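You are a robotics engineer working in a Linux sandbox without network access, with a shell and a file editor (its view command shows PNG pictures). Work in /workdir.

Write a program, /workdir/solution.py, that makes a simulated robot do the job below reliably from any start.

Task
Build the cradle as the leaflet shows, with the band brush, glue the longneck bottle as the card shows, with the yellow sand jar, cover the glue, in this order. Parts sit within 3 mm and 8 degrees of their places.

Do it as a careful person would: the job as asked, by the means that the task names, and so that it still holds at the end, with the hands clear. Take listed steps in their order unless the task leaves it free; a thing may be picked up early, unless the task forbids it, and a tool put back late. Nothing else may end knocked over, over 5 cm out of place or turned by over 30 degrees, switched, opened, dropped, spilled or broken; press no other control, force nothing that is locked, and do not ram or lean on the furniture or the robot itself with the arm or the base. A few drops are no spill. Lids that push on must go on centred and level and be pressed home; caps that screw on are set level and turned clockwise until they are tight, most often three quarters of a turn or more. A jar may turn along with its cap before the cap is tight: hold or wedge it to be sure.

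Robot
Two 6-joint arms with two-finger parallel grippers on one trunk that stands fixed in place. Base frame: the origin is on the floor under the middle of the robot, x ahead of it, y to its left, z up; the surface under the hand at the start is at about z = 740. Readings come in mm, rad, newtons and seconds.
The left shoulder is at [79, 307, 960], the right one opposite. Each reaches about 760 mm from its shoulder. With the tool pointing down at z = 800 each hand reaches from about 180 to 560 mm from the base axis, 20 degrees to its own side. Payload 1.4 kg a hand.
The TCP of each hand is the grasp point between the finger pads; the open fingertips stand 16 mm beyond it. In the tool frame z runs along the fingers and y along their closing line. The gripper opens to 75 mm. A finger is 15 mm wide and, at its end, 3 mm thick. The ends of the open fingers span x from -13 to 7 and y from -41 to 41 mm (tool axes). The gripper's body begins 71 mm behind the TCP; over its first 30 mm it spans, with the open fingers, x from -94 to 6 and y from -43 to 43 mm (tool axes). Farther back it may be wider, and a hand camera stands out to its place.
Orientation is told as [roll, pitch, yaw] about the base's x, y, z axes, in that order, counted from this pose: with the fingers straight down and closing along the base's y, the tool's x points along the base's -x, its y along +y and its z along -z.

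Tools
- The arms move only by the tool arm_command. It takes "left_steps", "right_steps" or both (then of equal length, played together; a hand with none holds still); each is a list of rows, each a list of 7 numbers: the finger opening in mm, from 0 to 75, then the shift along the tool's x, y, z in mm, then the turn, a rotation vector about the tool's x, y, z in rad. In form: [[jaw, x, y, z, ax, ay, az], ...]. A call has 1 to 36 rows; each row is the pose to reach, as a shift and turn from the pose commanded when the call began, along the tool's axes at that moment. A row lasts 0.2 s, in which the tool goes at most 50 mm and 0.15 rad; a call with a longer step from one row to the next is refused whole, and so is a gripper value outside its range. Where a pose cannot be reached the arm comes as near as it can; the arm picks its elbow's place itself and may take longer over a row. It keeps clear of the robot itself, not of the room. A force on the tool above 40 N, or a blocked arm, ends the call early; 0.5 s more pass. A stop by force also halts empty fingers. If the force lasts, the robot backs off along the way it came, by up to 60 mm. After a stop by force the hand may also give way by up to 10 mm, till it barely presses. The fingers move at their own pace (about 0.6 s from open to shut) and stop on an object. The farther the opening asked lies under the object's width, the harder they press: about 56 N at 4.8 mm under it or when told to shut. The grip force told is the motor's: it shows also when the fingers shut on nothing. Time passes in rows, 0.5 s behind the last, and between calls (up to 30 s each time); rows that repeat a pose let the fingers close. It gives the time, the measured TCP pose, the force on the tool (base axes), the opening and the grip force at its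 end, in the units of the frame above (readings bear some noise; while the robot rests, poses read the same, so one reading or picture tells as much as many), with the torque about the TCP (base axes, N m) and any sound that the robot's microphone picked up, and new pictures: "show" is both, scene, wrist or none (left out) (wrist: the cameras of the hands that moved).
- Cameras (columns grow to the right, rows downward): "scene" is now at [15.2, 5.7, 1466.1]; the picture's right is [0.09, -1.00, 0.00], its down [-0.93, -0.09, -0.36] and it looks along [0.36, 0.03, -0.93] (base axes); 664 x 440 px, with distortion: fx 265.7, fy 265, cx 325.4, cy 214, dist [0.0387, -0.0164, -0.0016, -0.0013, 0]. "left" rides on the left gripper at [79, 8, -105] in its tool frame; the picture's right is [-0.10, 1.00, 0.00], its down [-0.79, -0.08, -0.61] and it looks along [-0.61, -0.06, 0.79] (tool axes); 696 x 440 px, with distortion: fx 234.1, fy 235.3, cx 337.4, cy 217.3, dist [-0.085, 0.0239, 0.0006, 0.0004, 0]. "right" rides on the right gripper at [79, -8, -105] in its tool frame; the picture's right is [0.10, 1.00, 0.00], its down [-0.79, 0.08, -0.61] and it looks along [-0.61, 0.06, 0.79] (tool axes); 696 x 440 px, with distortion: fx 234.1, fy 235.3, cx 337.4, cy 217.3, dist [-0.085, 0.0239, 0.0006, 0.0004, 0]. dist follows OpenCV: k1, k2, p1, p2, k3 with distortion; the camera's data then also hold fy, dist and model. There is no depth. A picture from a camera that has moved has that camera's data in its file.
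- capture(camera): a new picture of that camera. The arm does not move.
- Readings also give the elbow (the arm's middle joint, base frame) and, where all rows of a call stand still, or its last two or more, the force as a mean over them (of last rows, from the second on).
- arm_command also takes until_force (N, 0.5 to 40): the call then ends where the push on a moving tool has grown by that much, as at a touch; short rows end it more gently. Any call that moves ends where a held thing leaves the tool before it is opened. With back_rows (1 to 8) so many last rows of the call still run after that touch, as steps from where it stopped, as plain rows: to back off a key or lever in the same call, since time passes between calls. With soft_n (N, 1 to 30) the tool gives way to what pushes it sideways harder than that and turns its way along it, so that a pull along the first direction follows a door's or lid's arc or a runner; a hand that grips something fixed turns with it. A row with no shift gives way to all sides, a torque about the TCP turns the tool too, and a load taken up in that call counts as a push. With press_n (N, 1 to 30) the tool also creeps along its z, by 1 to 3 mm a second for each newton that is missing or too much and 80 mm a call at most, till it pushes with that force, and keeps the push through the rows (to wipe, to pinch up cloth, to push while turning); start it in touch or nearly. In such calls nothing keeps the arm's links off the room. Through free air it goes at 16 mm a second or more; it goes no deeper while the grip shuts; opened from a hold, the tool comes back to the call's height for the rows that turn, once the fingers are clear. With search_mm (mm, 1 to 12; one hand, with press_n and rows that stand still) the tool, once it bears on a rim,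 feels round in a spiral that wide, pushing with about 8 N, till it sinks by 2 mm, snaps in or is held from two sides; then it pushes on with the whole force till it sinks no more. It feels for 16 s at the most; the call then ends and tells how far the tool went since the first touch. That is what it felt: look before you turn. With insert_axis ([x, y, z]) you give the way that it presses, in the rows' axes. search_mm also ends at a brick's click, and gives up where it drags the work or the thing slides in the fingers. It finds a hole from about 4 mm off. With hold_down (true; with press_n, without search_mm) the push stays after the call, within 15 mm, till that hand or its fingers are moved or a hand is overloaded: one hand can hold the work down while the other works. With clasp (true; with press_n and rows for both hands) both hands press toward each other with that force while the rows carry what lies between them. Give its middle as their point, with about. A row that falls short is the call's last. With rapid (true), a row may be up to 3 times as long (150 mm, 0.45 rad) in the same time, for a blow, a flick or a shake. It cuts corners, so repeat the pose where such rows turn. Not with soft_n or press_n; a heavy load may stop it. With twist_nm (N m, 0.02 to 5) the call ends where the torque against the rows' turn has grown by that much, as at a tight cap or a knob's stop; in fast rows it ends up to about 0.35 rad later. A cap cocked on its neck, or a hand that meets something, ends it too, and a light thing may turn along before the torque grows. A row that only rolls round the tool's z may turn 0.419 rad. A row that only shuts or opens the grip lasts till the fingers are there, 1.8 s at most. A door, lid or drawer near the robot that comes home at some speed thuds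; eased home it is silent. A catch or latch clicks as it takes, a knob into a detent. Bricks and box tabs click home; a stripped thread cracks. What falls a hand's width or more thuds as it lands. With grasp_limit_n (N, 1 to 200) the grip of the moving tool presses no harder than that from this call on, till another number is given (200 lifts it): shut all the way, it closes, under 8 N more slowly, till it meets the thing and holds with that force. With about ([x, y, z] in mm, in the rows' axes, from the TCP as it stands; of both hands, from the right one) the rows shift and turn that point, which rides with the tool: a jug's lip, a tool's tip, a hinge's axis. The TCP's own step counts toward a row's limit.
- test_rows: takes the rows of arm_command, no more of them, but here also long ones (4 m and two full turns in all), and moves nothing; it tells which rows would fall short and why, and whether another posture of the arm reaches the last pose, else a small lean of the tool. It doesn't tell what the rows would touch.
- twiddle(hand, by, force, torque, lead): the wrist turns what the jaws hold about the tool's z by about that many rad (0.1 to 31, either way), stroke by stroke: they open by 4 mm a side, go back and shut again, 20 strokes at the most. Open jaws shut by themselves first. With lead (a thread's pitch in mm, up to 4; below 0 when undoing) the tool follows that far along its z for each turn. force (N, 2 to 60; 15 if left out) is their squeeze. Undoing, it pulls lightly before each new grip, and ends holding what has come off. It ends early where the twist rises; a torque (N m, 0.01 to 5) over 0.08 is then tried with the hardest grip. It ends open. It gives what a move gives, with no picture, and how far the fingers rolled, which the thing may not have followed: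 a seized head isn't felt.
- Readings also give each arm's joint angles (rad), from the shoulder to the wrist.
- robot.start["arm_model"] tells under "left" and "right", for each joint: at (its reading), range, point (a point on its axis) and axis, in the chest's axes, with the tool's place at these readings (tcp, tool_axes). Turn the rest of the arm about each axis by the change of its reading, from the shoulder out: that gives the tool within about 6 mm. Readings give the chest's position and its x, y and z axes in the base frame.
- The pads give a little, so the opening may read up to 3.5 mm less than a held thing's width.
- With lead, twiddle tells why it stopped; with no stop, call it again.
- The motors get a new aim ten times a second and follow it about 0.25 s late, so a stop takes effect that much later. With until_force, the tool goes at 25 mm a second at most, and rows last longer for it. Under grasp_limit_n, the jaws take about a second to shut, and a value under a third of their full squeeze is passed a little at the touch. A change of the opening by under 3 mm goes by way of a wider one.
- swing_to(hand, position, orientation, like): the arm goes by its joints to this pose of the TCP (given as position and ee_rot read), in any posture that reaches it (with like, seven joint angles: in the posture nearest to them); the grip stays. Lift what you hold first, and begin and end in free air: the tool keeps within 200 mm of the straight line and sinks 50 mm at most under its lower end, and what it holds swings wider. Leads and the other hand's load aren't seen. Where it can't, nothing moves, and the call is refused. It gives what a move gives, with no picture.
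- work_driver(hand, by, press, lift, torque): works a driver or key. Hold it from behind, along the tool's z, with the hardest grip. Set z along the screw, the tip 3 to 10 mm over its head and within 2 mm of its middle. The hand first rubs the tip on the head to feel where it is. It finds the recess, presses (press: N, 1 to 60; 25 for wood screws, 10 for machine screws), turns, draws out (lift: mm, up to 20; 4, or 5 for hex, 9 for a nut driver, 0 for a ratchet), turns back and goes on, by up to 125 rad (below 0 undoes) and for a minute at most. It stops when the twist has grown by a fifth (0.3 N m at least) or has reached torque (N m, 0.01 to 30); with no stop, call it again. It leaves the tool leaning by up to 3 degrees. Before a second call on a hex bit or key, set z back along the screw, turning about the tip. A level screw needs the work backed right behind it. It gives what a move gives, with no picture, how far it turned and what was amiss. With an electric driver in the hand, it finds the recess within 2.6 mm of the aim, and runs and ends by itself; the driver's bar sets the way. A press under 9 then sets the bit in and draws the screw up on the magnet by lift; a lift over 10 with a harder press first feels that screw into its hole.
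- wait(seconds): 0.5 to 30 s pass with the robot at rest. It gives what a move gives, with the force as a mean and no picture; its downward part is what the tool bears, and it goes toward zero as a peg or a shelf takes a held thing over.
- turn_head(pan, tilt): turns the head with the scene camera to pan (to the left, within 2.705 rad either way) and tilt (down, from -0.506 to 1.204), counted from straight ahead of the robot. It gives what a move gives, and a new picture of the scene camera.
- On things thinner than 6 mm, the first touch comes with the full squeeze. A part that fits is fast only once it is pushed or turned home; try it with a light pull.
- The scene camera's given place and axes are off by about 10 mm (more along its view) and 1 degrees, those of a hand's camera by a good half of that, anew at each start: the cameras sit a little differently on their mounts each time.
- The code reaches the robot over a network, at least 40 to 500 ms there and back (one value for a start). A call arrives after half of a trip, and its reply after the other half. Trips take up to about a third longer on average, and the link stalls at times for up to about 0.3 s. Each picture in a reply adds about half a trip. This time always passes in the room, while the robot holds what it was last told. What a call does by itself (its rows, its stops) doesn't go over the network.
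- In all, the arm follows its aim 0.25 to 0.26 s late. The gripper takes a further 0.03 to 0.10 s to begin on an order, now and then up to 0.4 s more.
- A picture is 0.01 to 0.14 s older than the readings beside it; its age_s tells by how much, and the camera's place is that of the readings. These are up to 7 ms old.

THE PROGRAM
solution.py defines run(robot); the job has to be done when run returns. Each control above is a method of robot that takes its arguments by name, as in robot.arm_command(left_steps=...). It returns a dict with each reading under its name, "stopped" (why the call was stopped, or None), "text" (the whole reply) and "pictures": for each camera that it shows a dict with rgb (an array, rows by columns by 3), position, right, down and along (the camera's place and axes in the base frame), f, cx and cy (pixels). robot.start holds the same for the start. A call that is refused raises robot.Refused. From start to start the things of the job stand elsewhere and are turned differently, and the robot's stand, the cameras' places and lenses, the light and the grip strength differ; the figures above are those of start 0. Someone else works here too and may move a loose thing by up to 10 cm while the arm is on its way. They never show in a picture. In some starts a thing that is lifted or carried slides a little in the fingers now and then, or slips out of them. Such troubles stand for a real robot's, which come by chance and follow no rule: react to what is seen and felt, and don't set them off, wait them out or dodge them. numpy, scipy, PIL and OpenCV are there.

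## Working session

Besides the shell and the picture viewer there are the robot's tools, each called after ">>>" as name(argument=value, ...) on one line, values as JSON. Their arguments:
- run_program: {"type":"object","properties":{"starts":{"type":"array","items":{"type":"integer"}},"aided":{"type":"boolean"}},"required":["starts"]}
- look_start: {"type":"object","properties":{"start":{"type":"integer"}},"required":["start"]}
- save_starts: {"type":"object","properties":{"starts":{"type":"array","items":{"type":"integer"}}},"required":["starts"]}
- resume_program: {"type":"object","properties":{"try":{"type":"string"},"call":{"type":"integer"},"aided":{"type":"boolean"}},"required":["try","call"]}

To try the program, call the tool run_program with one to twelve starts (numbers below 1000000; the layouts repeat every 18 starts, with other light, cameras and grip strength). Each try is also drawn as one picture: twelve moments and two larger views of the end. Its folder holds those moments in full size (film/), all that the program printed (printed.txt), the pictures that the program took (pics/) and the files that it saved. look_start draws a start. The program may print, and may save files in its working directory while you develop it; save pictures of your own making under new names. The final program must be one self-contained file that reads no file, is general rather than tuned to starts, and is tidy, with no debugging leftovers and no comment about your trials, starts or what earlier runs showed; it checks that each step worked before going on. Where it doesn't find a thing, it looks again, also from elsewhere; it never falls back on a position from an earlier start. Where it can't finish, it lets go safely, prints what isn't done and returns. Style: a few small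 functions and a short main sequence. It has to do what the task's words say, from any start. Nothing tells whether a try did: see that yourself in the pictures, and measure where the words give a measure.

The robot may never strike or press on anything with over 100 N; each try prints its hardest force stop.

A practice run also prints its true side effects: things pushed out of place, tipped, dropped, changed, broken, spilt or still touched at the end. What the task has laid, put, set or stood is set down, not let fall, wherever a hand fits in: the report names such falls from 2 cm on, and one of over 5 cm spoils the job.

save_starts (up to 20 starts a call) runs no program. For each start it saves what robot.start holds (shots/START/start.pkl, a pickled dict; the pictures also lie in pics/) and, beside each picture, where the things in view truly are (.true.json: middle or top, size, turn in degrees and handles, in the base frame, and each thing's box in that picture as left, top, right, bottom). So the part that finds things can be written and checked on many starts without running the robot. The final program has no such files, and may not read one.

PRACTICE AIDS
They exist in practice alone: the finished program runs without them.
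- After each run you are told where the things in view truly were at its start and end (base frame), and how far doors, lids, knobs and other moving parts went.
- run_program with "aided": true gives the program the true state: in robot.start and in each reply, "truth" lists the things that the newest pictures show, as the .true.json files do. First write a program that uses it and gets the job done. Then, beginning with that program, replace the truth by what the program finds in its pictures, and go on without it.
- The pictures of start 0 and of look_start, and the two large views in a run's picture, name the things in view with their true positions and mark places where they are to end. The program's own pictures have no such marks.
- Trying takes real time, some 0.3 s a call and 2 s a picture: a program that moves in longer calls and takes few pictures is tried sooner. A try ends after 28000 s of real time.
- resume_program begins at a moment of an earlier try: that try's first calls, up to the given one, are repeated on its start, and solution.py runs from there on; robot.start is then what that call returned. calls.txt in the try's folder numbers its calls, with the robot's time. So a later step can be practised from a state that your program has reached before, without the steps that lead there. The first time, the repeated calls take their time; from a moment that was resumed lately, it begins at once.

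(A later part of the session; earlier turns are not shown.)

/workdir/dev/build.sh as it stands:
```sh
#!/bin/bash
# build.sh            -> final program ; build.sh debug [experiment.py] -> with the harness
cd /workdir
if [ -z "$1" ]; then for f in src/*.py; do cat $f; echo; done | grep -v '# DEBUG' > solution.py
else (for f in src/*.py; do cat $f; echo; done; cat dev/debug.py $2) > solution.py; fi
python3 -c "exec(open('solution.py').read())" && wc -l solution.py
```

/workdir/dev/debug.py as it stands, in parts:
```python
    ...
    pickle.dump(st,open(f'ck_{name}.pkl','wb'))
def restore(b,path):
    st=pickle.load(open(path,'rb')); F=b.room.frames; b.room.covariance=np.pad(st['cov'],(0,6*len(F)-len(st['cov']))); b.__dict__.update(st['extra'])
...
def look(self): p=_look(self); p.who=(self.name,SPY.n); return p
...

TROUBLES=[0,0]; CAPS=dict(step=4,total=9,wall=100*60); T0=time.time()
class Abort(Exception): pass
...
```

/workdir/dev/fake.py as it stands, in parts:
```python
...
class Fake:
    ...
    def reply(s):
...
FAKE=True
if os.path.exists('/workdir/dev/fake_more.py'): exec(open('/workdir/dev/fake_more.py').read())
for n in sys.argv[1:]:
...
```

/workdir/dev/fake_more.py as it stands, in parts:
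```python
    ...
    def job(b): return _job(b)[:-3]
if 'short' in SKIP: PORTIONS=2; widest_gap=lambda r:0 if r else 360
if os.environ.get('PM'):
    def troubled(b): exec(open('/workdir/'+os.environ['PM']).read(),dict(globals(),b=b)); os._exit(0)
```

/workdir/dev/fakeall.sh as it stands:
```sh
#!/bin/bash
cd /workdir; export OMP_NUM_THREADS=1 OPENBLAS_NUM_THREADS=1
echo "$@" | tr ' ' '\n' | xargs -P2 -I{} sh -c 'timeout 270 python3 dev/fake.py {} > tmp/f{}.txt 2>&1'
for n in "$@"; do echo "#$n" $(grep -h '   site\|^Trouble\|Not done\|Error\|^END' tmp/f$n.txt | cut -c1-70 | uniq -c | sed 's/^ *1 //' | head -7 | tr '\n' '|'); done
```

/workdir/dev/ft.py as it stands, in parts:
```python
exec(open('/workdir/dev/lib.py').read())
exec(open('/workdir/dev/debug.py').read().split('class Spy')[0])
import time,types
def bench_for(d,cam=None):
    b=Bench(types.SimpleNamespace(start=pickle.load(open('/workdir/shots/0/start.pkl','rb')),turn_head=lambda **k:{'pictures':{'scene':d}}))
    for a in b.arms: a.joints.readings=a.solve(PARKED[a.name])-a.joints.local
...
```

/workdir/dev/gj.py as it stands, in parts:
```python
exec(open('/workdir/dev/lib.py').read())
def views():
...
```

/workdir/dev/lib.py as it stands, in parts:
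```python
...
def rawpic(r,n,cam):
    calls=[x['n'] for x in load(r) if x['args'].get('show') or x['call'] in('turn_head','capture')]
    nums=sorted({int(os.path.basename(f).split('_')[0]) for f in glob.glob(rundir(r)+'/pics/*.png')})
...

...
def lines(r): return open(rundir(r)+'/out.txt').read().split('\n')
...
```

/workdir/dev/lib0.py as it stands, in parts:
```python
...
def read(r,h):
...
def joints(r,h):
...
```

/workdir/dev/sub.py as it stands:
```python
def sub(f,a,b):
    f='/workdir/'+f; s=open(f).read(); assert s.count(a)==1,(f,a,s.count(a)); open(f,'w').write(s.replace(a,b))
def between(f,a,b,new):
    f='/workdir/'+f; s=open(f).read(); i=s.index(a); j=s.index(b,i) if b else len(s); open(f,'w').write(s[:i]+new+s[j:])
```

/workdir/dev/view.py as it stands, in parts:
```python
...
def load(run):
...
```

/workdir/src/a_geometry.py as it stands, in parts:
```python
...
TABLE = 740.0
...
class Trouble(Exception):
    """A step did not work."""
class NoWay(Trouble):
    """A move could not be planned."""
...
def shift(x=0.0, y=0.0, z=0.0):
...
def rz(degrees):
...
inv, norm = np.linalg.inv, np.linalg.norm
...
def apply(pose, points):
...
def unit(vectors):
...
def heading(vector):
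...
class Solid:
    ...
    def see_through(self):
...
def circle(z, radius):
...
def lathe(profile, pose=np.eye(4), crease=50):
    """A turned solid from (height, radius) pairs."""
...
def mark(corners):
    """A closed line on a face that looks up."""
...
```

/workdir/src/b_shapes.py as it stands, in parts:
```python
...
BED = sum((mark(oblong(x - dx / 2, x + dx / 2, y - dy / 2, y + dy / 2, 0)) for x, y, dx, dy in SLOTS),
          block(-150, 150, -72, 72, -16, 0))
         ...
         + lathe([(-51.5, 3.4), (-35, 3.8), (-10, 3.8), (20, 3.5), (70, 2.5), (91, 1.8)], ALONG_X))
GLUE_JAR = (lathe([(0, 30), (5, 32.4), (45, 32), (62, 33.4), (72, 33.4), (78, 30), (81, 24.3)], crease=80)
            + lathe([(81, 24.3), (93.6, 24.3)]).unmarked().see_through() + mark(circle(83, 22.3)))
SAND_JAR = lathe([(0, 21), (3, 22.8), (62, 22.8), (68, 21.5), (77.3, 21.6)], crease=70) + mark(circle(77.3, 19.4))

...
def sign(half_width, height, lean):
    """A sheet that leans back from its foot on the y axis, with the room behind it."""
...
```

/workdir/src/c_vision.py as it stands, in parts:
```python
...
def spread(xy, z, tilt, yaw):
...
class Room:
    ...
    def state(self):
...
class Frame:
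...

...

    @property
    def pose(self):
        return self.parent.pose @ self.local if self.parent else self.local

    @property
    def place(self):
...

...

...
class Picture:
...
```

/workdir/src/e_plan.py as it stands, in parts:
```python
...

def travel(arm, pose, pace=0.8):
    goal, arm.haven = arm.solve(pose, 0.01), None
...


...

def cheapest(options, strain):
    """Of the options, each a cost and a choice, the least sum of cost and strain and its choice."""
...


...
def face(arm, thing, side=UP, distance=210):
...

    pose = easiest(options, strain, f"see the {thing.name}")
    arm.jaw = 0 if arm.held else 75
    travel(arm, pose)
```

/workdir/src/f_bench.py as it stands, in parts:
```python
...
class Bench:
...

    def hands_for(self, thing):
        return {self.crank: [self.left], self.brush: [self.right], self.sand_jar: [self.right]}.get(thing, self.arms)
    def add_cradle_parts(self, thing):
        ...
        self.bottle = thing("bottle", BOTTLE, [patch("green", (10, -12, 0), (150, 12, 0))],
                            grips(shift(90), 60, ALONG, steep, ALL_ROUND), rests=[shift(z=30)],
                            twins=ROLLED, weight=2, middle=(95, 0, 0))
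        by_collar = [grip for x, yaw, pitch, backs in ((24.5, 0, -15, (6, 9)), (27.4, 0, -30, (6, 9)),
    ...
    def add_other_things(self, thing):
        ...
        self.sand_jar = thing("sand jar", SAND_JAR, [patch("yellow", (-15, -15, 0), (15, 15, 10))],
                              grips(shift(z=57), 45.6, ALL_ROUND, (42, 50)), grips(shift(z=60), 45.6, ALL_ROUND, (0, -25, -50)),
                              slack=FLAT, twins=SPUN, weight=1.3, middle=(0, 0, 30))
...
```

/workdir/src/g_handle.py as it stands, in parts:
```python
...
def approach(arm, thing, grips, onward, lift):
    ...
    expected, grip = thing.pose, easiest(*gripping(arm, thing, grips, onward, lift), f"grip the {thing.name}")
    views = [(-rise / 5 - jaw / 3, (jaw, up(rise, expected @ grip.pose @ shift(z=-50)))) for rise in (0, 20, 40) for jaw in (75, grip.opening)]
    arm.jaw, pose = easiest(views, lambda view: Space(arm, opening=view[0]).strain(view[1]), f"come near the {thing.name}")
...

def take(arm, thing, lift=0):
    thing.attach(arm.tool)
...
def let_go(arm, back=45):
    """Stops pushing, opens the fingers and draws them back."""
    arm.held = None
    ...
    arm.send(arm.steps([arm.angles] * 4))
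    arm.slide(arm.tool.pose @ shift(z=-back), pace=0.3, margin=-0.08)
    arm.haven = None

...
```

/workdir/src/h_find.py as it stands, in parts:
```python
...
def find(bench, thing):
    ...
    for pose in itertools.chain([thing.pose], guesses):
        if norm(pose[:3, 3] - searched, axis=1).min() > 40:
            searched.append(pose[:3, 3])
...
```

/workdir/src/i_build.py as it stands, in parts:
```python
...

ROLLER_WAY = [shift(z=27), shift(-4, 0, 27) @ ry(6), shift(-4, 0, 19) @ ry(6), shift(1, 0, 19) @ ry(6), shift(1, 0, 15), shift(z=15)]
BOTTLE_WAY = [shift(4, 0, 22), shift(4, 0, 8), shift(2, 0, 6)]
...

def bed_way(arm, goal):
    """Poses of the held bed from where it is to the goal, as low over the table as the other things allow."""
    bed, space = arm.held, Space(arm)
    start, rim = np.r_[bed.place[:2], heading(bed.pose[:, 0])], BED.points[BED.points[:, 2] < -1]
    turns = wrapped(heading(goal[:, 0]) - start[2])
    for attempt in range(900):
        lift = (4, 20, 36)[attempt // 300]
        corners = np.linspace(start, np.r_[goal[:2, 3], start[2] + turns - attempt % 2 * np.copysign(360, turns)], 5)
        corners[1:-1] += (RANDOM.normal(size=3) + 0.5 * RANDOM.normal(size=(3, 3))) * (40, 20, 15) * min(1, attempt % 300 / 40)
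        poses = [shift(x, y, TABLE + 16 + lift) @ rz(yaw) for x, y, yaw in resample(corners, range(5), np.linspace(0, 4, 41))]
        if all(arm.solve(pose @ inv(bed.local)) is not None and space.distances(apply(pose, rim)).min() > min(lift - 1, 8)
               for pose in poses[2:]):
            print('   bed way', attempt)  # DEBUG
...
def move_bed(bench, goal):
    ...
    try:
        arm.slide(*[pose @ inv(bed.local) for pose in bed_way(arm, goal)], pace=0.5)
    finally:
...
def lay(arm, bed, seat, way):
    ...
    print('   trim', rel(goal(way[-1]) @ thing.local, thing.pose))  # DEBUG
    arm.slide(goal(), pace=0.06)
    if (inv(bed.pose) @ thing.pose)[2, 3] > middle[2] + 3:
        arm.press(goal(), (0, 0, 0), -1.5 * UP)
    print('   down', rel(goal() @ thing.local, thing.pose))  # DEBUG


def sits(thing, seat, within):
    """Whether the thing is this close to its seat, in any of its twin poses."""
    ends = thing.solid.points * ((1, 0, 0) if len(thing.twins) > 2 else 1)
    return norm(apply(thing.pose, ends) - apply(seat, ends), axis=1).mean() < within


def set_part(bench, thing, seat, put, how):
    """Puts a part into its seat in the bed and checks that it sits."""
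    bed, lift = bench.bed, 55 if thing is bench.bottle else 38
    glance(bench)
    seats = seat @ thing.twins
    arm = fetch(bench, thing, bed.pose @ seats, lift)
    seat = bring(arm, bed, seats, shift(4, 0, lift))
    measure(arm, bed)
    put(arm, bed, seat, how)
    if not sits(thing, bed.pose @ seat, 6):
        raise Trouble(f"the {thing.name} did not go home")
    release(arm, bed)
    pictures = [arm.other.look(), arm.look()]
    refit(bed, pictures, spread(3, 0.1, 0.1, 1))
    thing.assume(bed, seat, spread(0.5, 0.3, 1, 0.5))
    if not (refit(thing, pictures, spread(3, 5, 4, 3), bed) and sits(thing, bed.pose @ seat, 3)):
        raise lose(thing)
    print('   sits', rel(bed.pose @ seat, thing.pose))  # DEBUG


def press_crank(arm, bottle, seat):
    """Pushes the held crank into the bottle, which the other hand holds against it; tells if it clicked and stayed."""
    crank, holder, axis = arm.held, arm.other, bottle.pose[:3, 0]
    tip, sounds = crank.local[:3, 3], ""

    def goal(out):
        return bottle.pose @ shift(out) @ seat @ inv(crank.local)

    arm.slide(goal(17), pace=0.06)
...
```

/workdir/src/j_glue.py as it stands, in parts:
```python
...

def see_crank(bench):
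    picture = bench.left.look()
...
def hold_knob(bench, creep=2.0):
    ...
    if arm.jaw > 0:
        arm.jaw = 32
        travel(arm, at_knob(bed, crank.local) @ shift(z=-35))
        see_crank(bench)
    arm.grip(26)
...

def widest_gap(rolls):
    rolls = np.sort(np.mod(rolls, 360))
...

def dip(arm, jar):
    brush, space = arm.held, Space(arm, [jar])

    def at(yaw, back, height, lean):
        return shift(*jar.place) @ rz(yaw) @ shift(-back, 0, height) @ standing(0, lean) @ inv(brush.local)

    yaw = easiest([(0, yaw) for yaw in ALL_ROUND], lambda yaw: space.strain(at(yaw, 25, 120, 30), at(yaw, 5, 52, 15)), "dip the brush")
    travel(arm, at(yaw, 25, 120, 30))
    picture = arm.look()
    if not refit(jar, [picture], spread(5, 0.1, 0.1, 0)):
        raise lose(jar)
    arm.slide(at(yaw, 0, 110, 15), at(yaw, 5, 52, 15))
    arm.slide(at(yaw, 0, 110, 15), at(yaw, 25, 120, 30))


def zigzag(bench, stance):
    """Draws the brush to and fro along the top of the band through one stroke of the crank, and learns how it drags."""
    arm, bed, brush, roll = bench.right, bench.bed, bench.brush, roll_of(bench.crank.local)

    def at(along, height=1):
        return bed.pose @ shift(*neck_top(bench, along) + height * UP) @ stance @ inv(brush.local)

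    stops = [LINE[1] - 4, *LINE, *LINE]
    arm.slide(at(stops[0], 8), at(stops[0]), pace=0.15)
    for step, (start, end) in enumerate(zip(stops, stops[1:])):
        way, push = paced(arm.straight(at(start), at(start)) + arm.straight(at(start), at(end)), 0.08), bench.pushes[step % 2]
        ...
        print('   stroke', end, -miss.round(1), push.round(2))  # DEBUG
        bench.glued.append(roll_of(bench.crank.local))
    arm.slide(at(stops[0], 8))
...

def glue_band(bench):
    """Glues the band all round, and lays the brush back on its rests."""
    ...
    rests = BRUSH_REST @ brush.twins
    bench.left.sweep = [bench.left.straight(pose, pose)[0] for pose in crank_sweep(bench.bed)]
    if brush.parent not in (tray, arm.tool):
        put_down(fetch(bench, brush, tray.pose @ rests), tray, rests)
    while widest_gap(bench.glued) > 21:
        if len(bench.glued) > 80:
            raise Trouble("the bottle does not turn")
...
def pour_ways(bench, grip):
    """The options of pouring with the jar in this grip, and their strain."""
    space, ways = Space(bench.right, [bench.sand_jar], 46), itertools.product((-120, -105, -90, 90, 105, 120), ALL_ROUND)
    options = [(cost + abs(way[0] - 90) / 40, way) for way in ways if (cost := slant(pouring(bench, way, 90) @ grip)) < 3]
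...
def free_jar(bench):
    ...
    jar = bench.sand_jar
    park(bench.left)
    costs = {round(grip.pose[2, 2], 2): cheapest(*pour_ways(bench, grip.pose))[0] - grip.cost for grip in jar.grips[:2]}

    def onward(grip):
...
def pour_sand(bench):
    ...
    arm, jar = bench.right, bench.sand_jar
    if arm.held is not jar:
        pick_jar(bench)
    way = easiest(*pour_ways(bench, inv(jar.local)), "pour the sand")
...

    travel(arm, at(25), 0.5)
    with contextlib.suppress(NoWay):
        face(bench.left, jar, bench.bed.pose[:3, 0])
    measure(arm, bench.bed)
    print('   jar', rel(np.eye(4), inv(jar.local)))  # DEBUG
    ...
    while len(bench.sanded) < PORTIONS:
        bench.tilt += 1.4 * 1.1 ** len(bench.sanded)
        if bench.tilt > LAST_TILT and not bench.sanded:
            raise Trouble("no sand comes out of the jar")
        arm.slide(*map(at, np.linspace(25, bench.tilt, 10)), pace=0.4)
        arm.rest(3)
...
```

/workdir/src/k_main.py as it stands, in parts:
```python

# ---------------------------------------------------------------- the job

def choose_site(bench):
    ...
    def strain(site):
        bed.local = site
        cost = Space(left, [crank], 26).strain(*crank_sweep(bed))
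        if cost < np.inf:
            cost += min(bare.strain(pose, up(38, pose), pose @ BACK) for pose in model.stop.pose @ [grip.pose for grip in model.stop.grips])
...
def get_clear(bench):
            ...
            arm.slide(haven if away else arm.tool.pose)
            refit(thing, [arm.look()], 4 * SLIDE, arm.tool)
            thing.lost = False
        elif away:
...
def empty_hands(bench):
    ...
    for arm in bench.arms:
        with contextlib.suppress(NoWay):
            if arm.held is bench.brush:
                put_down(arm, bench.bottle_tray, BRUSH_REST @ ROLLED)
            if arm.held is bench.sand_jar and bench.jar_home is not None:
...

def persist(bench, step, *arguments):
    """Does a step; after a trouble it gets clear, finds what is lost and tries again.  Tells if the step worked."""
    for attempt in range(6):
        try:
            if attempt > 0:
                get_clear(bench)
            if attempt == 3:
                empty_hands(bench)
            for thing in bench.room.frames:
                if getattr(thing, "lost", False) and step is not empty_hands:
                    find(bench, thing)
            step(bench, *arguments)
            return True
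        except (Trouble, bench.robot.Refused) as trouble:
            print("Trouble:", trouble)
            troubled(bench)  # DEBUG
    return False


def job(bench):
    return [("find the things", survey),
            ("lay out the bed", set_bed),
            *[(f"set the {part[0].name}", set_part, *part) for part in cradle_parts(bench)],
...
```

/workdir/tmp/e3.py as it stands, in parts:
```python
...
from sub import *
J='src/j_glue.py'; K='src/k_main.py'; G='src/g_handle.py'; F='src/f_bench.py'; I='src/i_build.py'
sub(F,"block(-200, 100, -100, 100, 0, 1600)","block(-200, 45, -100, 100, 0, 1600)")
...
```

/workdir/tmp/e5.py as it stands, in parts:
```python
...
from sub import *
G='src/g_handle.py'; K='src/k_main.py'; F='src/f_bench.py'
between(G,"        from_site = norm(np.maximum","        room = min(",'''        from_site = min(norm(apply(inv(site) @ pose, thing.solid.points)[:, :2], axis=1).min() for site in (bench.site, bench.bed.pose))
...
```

```bash
cd /workdir; cat > tmp/ed.py <<'E'
exec(open('/workdir/dev/sub.py').read())
between('src/b_shapes.py','GLUE_JAR =','SAND_JAR =','''GLUE_JAR = (lathe([(0, 31), (5, 32.1), (45, 31.6), (60.5, 33.4), (77, 33.6), (81, 24.3)], crease=80)
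            + lathe([(82, 24.3), (93.6, 24.3)], crease=179).see_through() + mark(circle(93.6, 22.2)))
''')
# travel and the jaw
between('src/e_plan.py','def travel(','def cheapest(','''def travel(arm, pose, jaw=75, pace=0.8):
    """Goes round the obstacles to a pose.  Empty fingers narrow to `jaw` at once, but widen only when they are there."""
    goal, arm.haven = arm.solve(pose, 0.01), None
    if goal is None:
        raise NoWay(f"a place is out of the {arm.name} arm's reach")
    arm.jaw = min(arm.jaw, jaw)
    if abs(goal - arm.angles).max() > 0.01:
        arm.follow(Space(arm).route(goal), pace)
    if arm.jaw < jaw and not arm.held:
        arm.grip(jaw)
    arm.haven = pose


def park(*arms):
    for arm in arms:
        if norm(arm.tool.place - PARKED[arm.name][:3, 3]) > 25:
            travel(arm, PARKED[arm.name])


''')
sub('src/e_plan.py','''    pose = easiest(options, strain, f"see the {thing.name}")
    arm.jaw = 0 if arm.held else 75
    travel(arm, pose)
''','''    travel(arm, easiest(options, strain, f"see the {thing.name}"))


def watch(arm):
    """Has the other hand look at the held thing from the side, if it can."""
    with contextlib.suppress(NoWay):
        face(arm.other, arm.held, arm.tool.pose[:3, 1])
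''')
G='src/g_handle.py'
between(G,'    views = [(-rise / 5','def take(','''    views = [(-rise / 5 - jaw / 3, (up(rise, expected @ grip.pose @ shift(z=-50)), jaw))
             for rise in (0, 20, 40) for jaw in (75, grip.opening)]
    travel(arm, *easiest(views, lambda view: Space(arm, opening=view[1]).strain(view[0]), f"come near the {thing.name}"))
    picture = arm.look()
    picture.fit(*near_things(arm, thing))
    if not refit(thing, [picture], spread(4, 2, 2, 4)):
        raise lose(thing)
    if misfit(thing, thing.pose, expected) > 5:
        return easiest(*gripping(arm, thing, grips, onward, lift), f"grip the {thing.name} where it is")
    return cheapest(*gripping(arm, thing, [other for other in grips if other.cost < grip.cost + 8], onward, lift))[1] or grip


def grasp(arm, thing, grips, onward=any_way, lift=0):
    """Shuts the fingers on a thing, looking at it on the way.  If a finger lands on something, it is lifted and aimed anew."""
    grip = approach(arm, thing, grips, onward, lift)
    print('   grip', arm.name, thing.name, grip.width, grip.pose[:3, 3], grip.pose[:3, 2], grip.pose[:3, 0])  # DEBUG

    def at(back):
        return thing.pose @ grip.pose @ shift(z=-back)

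    def is_short():
        print('   short', rel(at(0), arm.tool.pose)[:3])  # DEBUG
        return apply(inv(at(5)), arm.tool.place)[2] < 0

    travel(arm, at(45), grip.opening)
    picture = arm.look()
    if not picture.fit(thing) and picture.in_view(thing) > 0.3:
        raise lose(thing)
    arm.slide(at(35), at(0), pace=0.15)
    arm.look().fit(thing)
    if is_short():
        arm.slide(arm.tool.pose @ shift(z=-8))
        arm.trim(at(14), loose=arm.tool.pose[:3, 2])
        arm.slide(at(0), pace=0.08)
    arm.trim(at(0), loose=arm.tool.pose[:3, 2], within=0.9)
    if is_short():
        raise lose(thing, "stops the fingers")
    arm.grip(0, grasp_limit_n=50)
    if arm.opening < 1 or abs(arm.opening - grip.width + 1) > 4:
        raise lose(thing)


''')
sub(G,'''    with contextlib.suppress(NoWay):
        face(arm.other, thing, arm.tool.pose[:3, 1])
''','''    watch(arm)
''')
sub('src/f_bench.py','''grips(shift(90), 60, ALONG, steep, ALL_ROUND), rests=[shift(z=30)],
                            twins=ROLLED,''','''grips(shift(90), 60, ALONG, (-15, 0, 15), ALL_ROUND) + grips(shift(90), 60, ALONG, (-30, 30), ALL_ROUND, cost=6),
                            rests=[shift(z=30)], twins=ROLLED,''')
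sub('src/h_find.py','if norm(pose[:3, 3] - searched, axis=1).min() > 40:','if (norm(pose[:3, 3] - searched, axis=1) < 40).sum() < 2:')
B='src/i_build.py'
sub(B,'def bed_way(arm, goal):','def bed_way(bench, arm, goal):')
sub(B,'bed, space = arm.held, Space(arm)\n','bed, space = arm.held, Space(arm, [bench.fixtures])\n')
sub(B,'''        poses = [shift(x, y, TABLE + 16 + lift)''','''        corners[1:-1, 0] = np.maximum(corners[1:-1, 0], min(start[0], 305))
        poses = [shift(x, y, TABLE + 16 + lift)''')
sub(B,'''space.distances(apply(pose, rim)).min() > min(lift - 1, 8)
               for pose in poses[2:]):''','''space.distances(apply(pose, rim)).min() > min(lift - 1, 8, step - 2)
               for step, pose in enumerate(poses[2:])):''')
sub(B,'bed_way(arm, goal)]','bed_way(bench, arm, goal)]')
sub(B,'shift(1, 0, 15), shift(z=15)]','shift(1, 0, 15), shift(z=13.5)]')
sub(B,'''    arm.slide(goal(), pace=0.06)
    if (inv(bed.pose) @ thing.pose)[2, 3] > middle[2] + 3:
        arm.press(goal(), (0, 0, 0), -1.5 * UP)
''','''    arm.slide(goal(shift(0, 2.5 * np.sign(middle[1]), way[-1][2, 3] / 2)), goal(), pace=0.05)
    miss = apply(bed.pose, middle) - thing.place
    if norm(miss) > 2.5:
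        print('   miss', miss)  # DEBUG
        arm.press(goal(), (0, 0, 0), 1.5 * unit(miss))
''')
between(B,'def sits(','def press_crank(','''def sits(thing, seat, within):
    """Whether the thing's axis, or else its lower part, is this close to its seat."""
    points = thing.solid.points * ((1, 0, 0) if thing.twins is ROLLED else (1, 1, 0.4))
    return norm(apply(thing.pose, points) - apply(seat, points), axis=1).mean() < within


def is_seen_seated(arm, bed, thing, seat):
    pictures = [arm.other.look(), arm.look()]
    thing.assume(bed, seat, spread(0.5, 0.3, 1, 0.5))
    refit(bed, pictures, spread(3, 0.1, 0.1, 1))
    return refit(thing, pictures, spread(3, 5, 4, 3), bed) and sits(thing, bed.pose @ seat, 3)


def set_part(bench, thing, seat, put, how):
    """Puts a part into its seat in the bed and checks that it sits, in doubt from a second side."""
    bed, lift = bench.bed, 55 if thing is bench.bottle else 38
    glance(bench)
    seats = seat @ thing.twins
    arm = fetch(bench, thing, bed.pose @ seats, lift)
    seat = bring(arm, bed, seats, shift(4, 0, lift))
    measure(arm, bed)
    put(arm, bed, seat, how)
    if not sits(thing, bed.pose @ seat, 6):
        raise Trouble(f"the {thing.name} did not go home")
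    release(arm, bed)
    if not is_seen_seated(arm, bed, thing, seat):
        print('   doubt', rel(bed.pose @ seat, thing.pose))  # DEBUG
        face(arm, thing)
        if not is_seen_seated(arm, bed, thing, seat):
            raise lose(thing)
    print('   sits', rel(bed.pose @ seat, thing.pose))  # DEBUG


''')
J='src/j_glue.py'
between(J,'def dip(','def zigzag(','''def dip(arm, jar):
    """Dips the bristles into the glue, unless they meet the jar's rim."""
    brush, space = arm.held, Space(arm, [jar])
    stances = [shift(-back, 0, height) @ standing(0, lean) for back, height, lean in ((70, 130, 45), (0, 110, 15), (2, 80, 15), (5, 52, 15))]

    def poses(yaw):
        return shift(*jar.place) @ rz(yaw) @ stances @ inv(brush.local)

    yaw = easiest([(0, yaw) for yaw in ALL_ROUND], lambda yaw: space.strain(*poses(yaw)), "dip the brush")
    travel(arm, poses(yaw)[0])
    picture = arm.look()
    if not refit(jar, [picture], spread(5, 0.1, 0.1, 0)):
        raise lose(jar)
    view, above, mouth, deep = poses(yaw)
    arm.slide(above, mouth)
    went_in = norm(apply(brush.pose, TIP) - apply(mouth @ brush.local, TIP)) < 8
    print('   mouth', apply(brush.pose, TIP) - apply(mouth @ brush.local, TIP))  # DEBUG
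    if went_in:
        arm.slide(deep)
    arm.slide(above, view, pace=0.35)
    if not went_in:
        raise lose(jar)


''')
sub(J,'''        arm.jaw = 32
        travel(arm, at_knob(bed, crank.local) @ shift(z=-35))
''','''        hovers = [(lean / 10 - back / 3, at_knob(bed, crank.local, lean) @ shift(z=-back)) for lean in (8, 25, 40) for back in (35, 27)]
        travel(arm, easiest(hovers, Space(arm, opening=32).strain, "come near the crank"), 32)
''')
sub(J,'''    travel(arm, at(25), 0.5)
    with contextlib.suppress(NoWay):
        face(bench.left, jar, bench.bed.pose[:3, 0])
''','''    travel(arm, at(25), pace=0.5)
    watch(arm)
''')
sub(J,'Space(bench.right, [bench.sand_jar], 46), itertools','Space(bench.right, [bench.sand_jar], 46, bench.left.sweep), itertools')
sub('src/f_bench.py','(42, 50))','(50, 56))')
K='src/k_main.py'
sub(K,'''            refit(thing, [arm.look()], 4 * SLIDE, arm.tool)
''','''            watch(arm)
            refit(thing, [arm.look(), arm.other.look()], 4 * SLIDE, arm.tool)
''')
E
python3 tmp/ed.py; grep -n 'travel(' src/*.py | cut -c1-150; cat dev/why.py | head -30
```

```text
src/e_plan.py:101:def travel(arm, pose, jaw=75, pace=0.8):
src/e_plan.py:117:            travel(arm, PARKED[arm.name])
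src/e_plan.py:152:    travel(arm, easiest(options, strain, f"see the {thing.name}"))
src/g_handle.py:81:    travel(arm, *easiest(views, lambda view: Space(arm, opening=view[1]).strain(view[0]), f"come near the {thing.name}"))
src/g_handle.py:103:    travel(arm, at(45), grip.opening)
src/g_handle.py:164:    travel(giver, offer)
src/g_handle.py:220:    travel(arm, base @ hover @ seat @ grip)
src/g_handle.py:235:    travel(arm, at(seat, 40))
src/h_find.py:156:        travel(arm, shift(x, y * arm.side, 975) @ ry(-lean) @ DOWN)
src/j_glue.py:36:        travel(arm, easiest(hovers, Space(arm, opening=32).strain, "come near the crank"), 32)
src/j_glue.py:112:    travel(arm, poses(yaw)[0])
src/j_glue.py:241:    travel(arm, at(25), pace=0.5)
def why(sp,pose,m=0.04):
    arm=sp.arm; a=unchain(inv(arm.foot.pose) @ pose @ inv(arm.tool.local))
    if a is None: return 'far'
    q=a-arm.joints.local
    if arm.leeway(a)<m: j=np.minimum(q-LOWEST,HIGHEST-q).argmin(); return f'j{j}={q[j]:.2f}'
    poses = sp.arm.foot.pose @ chain(a); balls = np.r_[link_balls(poses), balls_at(poses[-1], sp.balls)]
    apart = norm(balls[:, None, :3] - sp.others[:, :3], axis=2) - sp.others[:, 3] - sp.margins
    d=sp.distances(balls[:, :3])-balls[:,3]
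    o=dict(sh=norm((poses[4] - poses[0])[:2, 3]) - 95,up=norm(balls[5:, None, :3] - np.linspace(*poses[1:3, :3, 3], 6), axis=2).min() - 75,other=(apart.min(1)-balls[:,3]).min(),thing=d.min())
    return ' '.join(f'{k}{v:.0f}'+(f'#{d.argmin()}' if k=='thing' else '') for k,v in o.items() if v<0) or f'ok({arm.leeway(a):.2f},{min(o.values()):.0f})'
```

```bash
cd /workdir; cat > tmp/ed.py <<'E'
exec(open('/workdir/dev/sub.py').read())
sub('src/i_build.py','if thing.twins is ROLLED else','if len(thing.twins) > 2 else')
sub('src/g_handle.py','''    arm.slide(arm.tool.pose @ shift(z=-back), pace=0.3, margin=-0.08)
''','''    poses = [arm.tool.pose @ shift(z=-back * share) for share in (1, 0.8, 0.6, 0.4)]
    arm.slide(next((pose for pose in poses if arm.solve(pose, -0.08) is not None), up(20, arm.tool.pose)), pace=0.3, margin=-0.08)
''')
sub('src/g_handle.py','opens the fingers and draws them back."""','opens the fingers and draws them back as far as the arm can."""')
J='src/j_glue.py'
sub(J,'''def see_crank(''','''def reserve_sweep(bench):
    """From now on the right arm keeps clear of where the left one turns the crank."""
    bench.left.sweep = [bench.left.straight(pose, pose)[0] for pose in crank_sweep(bench.bed)]


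def see_crank(''')
sub(J,'''    bench.left.sweep = [bench.left.straight(pose, pose)[0] for pose in crank_sweep(bench.bed)]
    if brush''','''    reserve_sweep(bench)
    if brush''')
sub(J,'''    park(bench.left)
    costs =''','''    park(bench.left)
    reserve_sweep(bench)
    costs =''')
between(J,'def widest_gap(','# ------','')
sub(J,'''def glue_band(''','''def is_glued(bench, age):
    """Whether strokes of no more than this age have gone all round."""
    rolls = np.sort([roll % 360 for moment, roll in bench.glued if bench.time - moment < age])
    return len(rolls) > 0 and np.diff(rolls, append=rolls[0] + 360).max() < 21


def glue_band(''')
sub(J,'while widest_gap(bench.glued) > 21:','while not is_glued(bench, 430):')
sub(J,'len(bench.glued) > 80','len(bench.glued) > 100')
sub(J,'bench.glued.append(roll_of(bench.crank.local))','bench.glued.append((bench.time, roll_of(bench.crank.local)))')
sub(J,'''    if arm.held is not jar:
        pick_jar''','''    if not (bench.sanded or is_glued(bench, 650)):
        empty_hands(bench)
        glue_band(bench)
    if arm.held is not jar:
        pick_jar''')
sub(J,'''        bench.tilt += 1.4 * 1.1 ** len(bench.sanded)
        if bench.tilt > LAST_TILT and not bench.sanded:
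            raise Trouble("no sand comes out of the jar")
''','''        done, rest = len(bench.sanded), LAST_TILT - bench.tilt
        if rest < 4 and not done:
            raise Trouble("no sand comes out of the jar")
        bench.tilt += min(1.4 * 1.1 ** done, rest / (PORTIONS - done)) if done else 1.4
''')
sub('src/f_bench.py','''    def hands_for(''','''    @property
    def time(self):
        return max(arm.reply["time_s"] for arm in self.arms)

    def hands_for(''')
K='src/k_main.py'
between(K,'def persist(','def job(','''def persist(bench, step, *arguments):
    """Does a step; after a trouble it gets clear, finds what is lost and tries again, in time with a new grip.  Tells if it worked."""
    troubles = []
    while len(troubles) < 7:
        try:
            if troubles:
                get_clear(bench)
            if len(troubles) == 4 or troubles[-2:] == [NoWay] * 2:
                empty_hands(bench)
            for thing in bench.room.frames:
                if getattr(thing, "lost", False) and step is not empty_hands:
                    find(bench, thing)
            step(bench, *arguments)
            return True
        except (Trouble, bench.robot.Refused) as trouble:
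            print("Trouble:", trouble)
            troubles.append(type(trouble))
            troubled(bench)  # DEBUG
    return False


''')
sub(K,'''        cost = Space(left, [crank], 26).strain(*crank_sweep(bed))
''','''        cost = Space(left, [crank], 26).strain(*crank_sweep(bed), *crank_sweep(bed) @ shift(z=-27))
''')
sub('dev/fake_more.py',"widest_gap=lambda r:0 if r else 360","is_glued=lambda b,a:bool(b.glued)")
E
python3 tmp/ed.py; dev/build.sh debug; time SKIP=short,parts dev/fakeall.sh 0 1 2 3 4 5 6 7 8 9 10 11 12 13 14 15 16 17; for n in $(seq 0 17); do echo -n "$n $(grep -h 'place the bed\|   way\|dip the\|pour the\|near the crank' tmp/f$n.txt | awk '!s[$2]++{printf "%s ", ($1=="way")?$2:$NF}');"; done
```

```text
2289 solution.py
#0 site [310. 100.] 58.00000000000001 14.452647441756596 ['sand jar']|END calls 238 t 490.29999999999944 cpu 37 wall 1|
#1 site [400. 40.] 58.00000000000001 30.708425079670832 []|END calls 219 t 446.04999999999944 cpu 28 wall 0|
#2 site [350. -20.] 50.0 22.367969890396775 []|END calls 242 t 495.8999999999994 cpu 43 wall 1|
#3 site [340. 60.] 62.0 23.755908550576862 []|END calls 215 t 440.04999999999956 cpu 34 wall 1|
#4 site [390. -40.] 62.0 18.846779204761145 []|END calls 217 t 460.9499999999995 cpu 32 wall 1|
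#5 site [390. 30.] 54.0 25.214452437772678 []|END calls 232 t 472.19999999999953 cpu 40 wall 1|
#6 site [390. 20.] 58.00000000000001 28.029405399884666 []|END calls 213 t 432.54999999999967 cpu 29 wall 0|
#7 site [440. -10.] 66.0 34.70842507967083 []|Trouble: the crank had to be laid down for a better grip|END calls 262 t 521.6499999999995 cpu 63 wall 1|
#8 site [ 400. -120.] 62.0 11.91148640809979 ['sand jar']|Trouble: the crank had to be laid down for a better grip|END calls 284 t 560.3500000000003 cpu 64 wall 1|
#9 site [430. 50.] 66.0 19.708425079670832 []|END calls 255 t 539.2499999999997 cpu 51 wall 1|
#10 site [440. 30.] 66.0 24.708425079670832 ['sand jar']|END calls 254 t 514.4999999999994 cpu 45 wall 1|
#11 site [420. 10.] 62.0 27.708425079670832 []|END calls 236 t 486.1999999999994 cpu 39 wall 1|
#12 site [440. 40.] 66.0 13.708425079670832 ['crank']|END calls 261 t 531.3499999999995 cpu 36 wall 1|
#13 site [420. -30.] 62.0 22.66525008366426 []|END calls 220 t 453.5999999999995 cpu 31 wall 1|
#14 site [420. -60.] 62.0 31.06456065796161 []|END calls 239 t 483.04999999999933 cpu 42 wall 1|
#15 site [420. -90.] 62.0 17.708425079670832 ['sand jar']|END calls 274 t 562.9 cpu 42 wall 1|
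#16 site [320. 30.] 58.00000000000001 15.708425079670832 []|END calls 215 t 423.8499999999995 cpu 27 wall 0|
#17 site [370. 50.] 58.00000000000001 34.70102072501299 []|Trouble: the crank had to be laid down for a better grip|END calls 244 t 505.34999999999934 cpu 82 wall 1|
0 8.66 -32.0 1.97 4.08 (90, ;1 2.79 -31.61 1.13 3.01 (90, ;2 3.97 -31.74 1.12 3.22 (105, ;3 2.38 -32.0 1.64 2.99 (90, ;4 2.71 -31.39 1.13 2.94 (90, ;5 2.54 -31.95 1.12 3.07 (90, ;6 3.28 -31.69 1.12 3.01 (90, ;7 4.13 -32.0 1.04 4.02 (90, ;8 11.36 -32.0 1.0 4.24 (90, ;9 5.18 -31.91 1.03 4.41 (90, ;10 10.28 -31.22 1.03 4.47 (90, ;11 3.98 -31.93 1.03 3.34 (90, ;12 10.88 -31.84 1.03 4.54 (90, ;13 3.93 -32.0 1.03 3.1 (90, ;14 3.84 -31.66 1.01 3.08 (90, ;15 9.85 -31.64 1.0 3.31 (90, ;16 3.39 -31.99 3.93 3.65 (90, ;17 2.42 -32.0 1.18 3.03 (90, ;
real	7m2.807s
user	12m43.757s
sys	0m1.880s
```

```bash
cd /workdir; cat > dev/mcbed.py <<'E'
def experiment(robot):
    "random moves of the bed before set_bed"
    import io
    b=Bench(robot); survey(b); rng=np.random.default_rng(int(os.environ.get('SEED',1))); st=b.room.state(); free=Space(b.left,[b.bed,b.table,b.fixtures]); CAPS.update(step=3,total=999)
    for k in range(int(os.environ.get('N',3))):
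        b.room.restore(st); b.left.sweep=[]
        for _ in range(3000):
            a=rng.uniform(0,7); P=shift(*rng.uniform(25,100)*np.array([np.cos(a),np.sin(a)]))@b.bed.pose@rz(rng.uniform(-20,20))
            if os.environ.get('P'): P=eval(os.environ['P']); break
            if free.distances(apply(P,BED.points)).min()>3 and P[0,3]>250: break
        b.bed.local=P; t=time.process_time(); s=io.StringIO()
        with contextlib.redirect_stdout(s):
            try: persist(b,set_bed)
            except Abort: get_clear(b)
        L=s.getvalue().split('\n'); print('R',P[:2,3].round(),round(heading(P[:,0])),[l.split()[-1] for l in L if 'bed way' in l],[l[9:40] for l in L if l.startswith('Trouble')],round(time.process_time()-t))
E
dev/build.sh debug dev/mcbed.py >/dev/null; export OMP_NUM_THREADS=1 OPENBLAS_NUM_THREADS=1; P='shift(279,3,756)@rz(-172)' N=1 python3 dev/fake.py 16 | grep '^R\|Error'; time (seq 0 17 | N=3 xargs -P2 -I{} sh -c 'echo {} $(timeout 200 python3 dev/fake.py {} | grep "^R\|Error" | tr -d "\n")' | sed "s/ \[\]//g; s/'//g")
```

```text
R [279.   3.] -172 ['446'] [] 13
1 R [358. 14.] -104 [32] 8R [490. 72.] -93 [0] 9R [525. 71.] -88 [0, 0] 11
0 R [390. 122.] -93 [82] 19R [315. 90.] -85 [16] 19R [407. 123.] -92 [18, 0] [no room to turn the bed] 29
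2 R [440. 72.] -93 [12] 10R [475. 71.] -88 [650] 13R [360. 54.] -94 [no room to turn the bed, no room to turn the bed, no room to turn the bed] 43
3 R [390. 72.] -93 [606] 12R [425. 71.] -88 [638, 2] 12R [417. 89.] -88 [622, 2] 13
5 R [300. 1.] 73 [0] 9R [467. 58.] 89 [36] 9R [352. 41.] 83 [0] 9
4 R [440. -28.] -93 [600] 16R [475. -29.] -88 [0, 600] 15R [467. -11.] -88 [0, 600] 15
6 R [335. 44.] -14 [0] 9R [467. 102.] -3 [0] 9R [471. 59.] 2 [0] 9
7 R [460. 4.] -94 [0, 0] 16R [567. 39.] -88 [0, 0] 17R [465. -10.] -85 [16, 0] 16
8 R [ 525. -128.] -73 [0, 0] 22R [ 445. -146.] -74 [0] 19R [ 467. -110.] -51 [0, 0] 21
9 R [408. 64.] -104 [28] 23R [460. 104.] -94 [34, 0] 26R [465. 90.] -85 [22, 0] 22
10 R [393. 76.] 170 [6] 23R [525. 134.] -179 [32] 23R [529. 91.] -174 [50] 23
11 R [408. 14.] -104 [40] 19R [540. 72.] -93 [0, 0] 25R [575. 71.] -88 [0, 0] 26
12 R [540. 72.] -93 [0, 0] 17R [544. 29.] -88 [8, 0] 18R [575. 71.] -88 [0, 10] 16
13 R [437. 17.] -23 [0] 10R [459. -46.] -19 [0] 10R [501. -1.] -5 [0] 9
14 R [451. -6.] -26 [0] 10R [463. 52.] -3 [0] 12R [473. 30.] -3 [0] 13
16 R [366. 76.] -175 [330] 12R [370. 33.] -170 [358] 13R [401. 75.] -170 [348] 12
15 R [540. -78.] -93 [0, 0] 19R [ 544. -121.] -88 [12, 0] 20R [460. -96.] -94 [0, 0] 22
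17 R [308. 14.] -104 [30] 10R [440. 72.] -93 [0] 13R [475. 71.] -88 [6] 12
real	8m35.031s
user	15m10.282s
sys	0m1.960s
```

```bash
cd /workdir; python3 - <<'E'
exec(open('/workdir/dev/sub.py').read())
sub('src/i_build.py','range(900):','range(1200):'); sub('src/i_build.py','(4, 20, 36)[','(4, 20, 36, 52)[')
E
cat > tmp/x.py <<'E'
exec(open('/workdir/dev/lib.py').read())
s=open('/workdir/dev/debug.py').read(); exec(s[s.index('def restore'):s.index('_run=')])
import io
class R:
    Refused=RuntimeError; start=pickle.load(open('/workdir/shots/0/start.pkl','rb'))
    def turn_head(s,**k): return dict(pictures=dict(scene=s.d))
for D in sorted(glob.glob('/workdir/runs/03[12]_*')):
    r=f'{int(D[14:17])}:{D[23:]}'; n=[l.split('[')[1].split()[0] for l in lines(r) if l.startswith('===== set_bed')]
    if not n: continue
    rb=R(); b=Bench(rb); restore(b,f'{D}/ck_{n[0]}.pkl'); rb.d=rawpic(r,[x['n'] for x in load(r) if x['call']=='turn_head'][0],'scene')
    for a in b.arms: a.joints.readings=a.solve(PARKED[a.name])-a.joints.local
    P=likely_poses(b,look_round(b,0),b.glue_jar,b.table_corners,30); print(r[3:],[int(norm(p[:3,3]-b.glue_jar.place)) for p in P[:2]],np.round(SCORES[:2],2).tolist(),end='; '); SCORES.clear()
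E
python3 tmp/x.py | sed 's/\(0\.[0-9][0-9]\)[0-9]*/\1/g'
```

```text
144 [4] [0.49]; 145 [23] [0.58]; 146 [5] [0.55]; 147 [6] [0.54]; 148 [26] [0.55]; 149 [9] [0.57]; 150 [20] [0.59]; 151 [5] [0.56]; 152 [5] [0.57]; 153 [15] [0.52]; 154 [19] [0.51]; 155 [7] [0.59]; 156 [3] [0.55]; 157 [13] [0.55]; 158 [10] [0.56]; 159 [7] [0.56]; 160 [13] [0.53]; 161 [15] [0.6]; 164 [18] [0.53]; 165 [22] [0.55]; 167 [4] [0.58]; 169 [7] [0.57]; 170 [7] [0.56]; 172 [5] [0.51]; 
```

```bash
cd /workdir; sed -i 's/CAPS=dict(step=4,total=9,wall=100\*60)/CAPS=dict(step=5,total=11,wall=110*60)/' dev/debug.py; dev/build.sh debug; SKIP=short dev/fakeall.sh 0 4 9 11; SKIP=parts dev/fakeall.sh 6 1; grep -c stroke tmp/f6.txt; grep '   sand' tmp/f6.txt | cut -c1-15 | tr -d '\n'; grep -h 'doubt\|miss' tmp/f[049].txt | head -3; grep -h '   short' tmp/f0.txt | head -4; grep -h mouth tmp/f6.txt | head -2; rm -rf tmp/src_bak5; cp -r src tmp/src_bak5
```

```text
2289 solution.py
#0 site [310. 100.] 58.00000000000001 14.452647441756596 ['sand jar']|END calls 497 t 989.2000000000035 cpu 69 wall 1|
#4 site [390. -40.] 62.0 18.846779204761145 []|END calls 483 t 991.3000000000036 cpu 67 wall 1|
#9 site [430. 50.] 66.0 19.708425079670832 []|END calls 525 t 1059.2000000000041 cpu 78 wall 1|
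#11 site [420. 10.] 62.0 27.708425079670832 []|END calls 494 t 995.7500000000036 cpu 71 wall 1|
#6 site [390. 20.] 58.00000000000001 28.029405399884666 []|END calls 373 t 804.150000000003 cpu 30 wall 1|
#1 site [400. 40.] 58.00000000000001 30.708425079670832 []|END calls 379 t 821.0500000000029 cpu 36 wall 1|
32
   sand 112.4 0   sand 113.800   sand 115.340   sand 117.034   sand 118.897   sand 120.947   sand 123.201   sand 125.682   sand 128.410   miss [-0.67  1.03 -3.56]
   short [ 0.49 -0.22  1.18]
   short [ 0.49 -0.22  1.18]
   short [ 1.58 -1.01  3.31]
   short [0.04 0.01 3.64]
   mouth [ 1.14 -0.58  2.26]
   mouth [ 1.14 -0.57  2.26]
```

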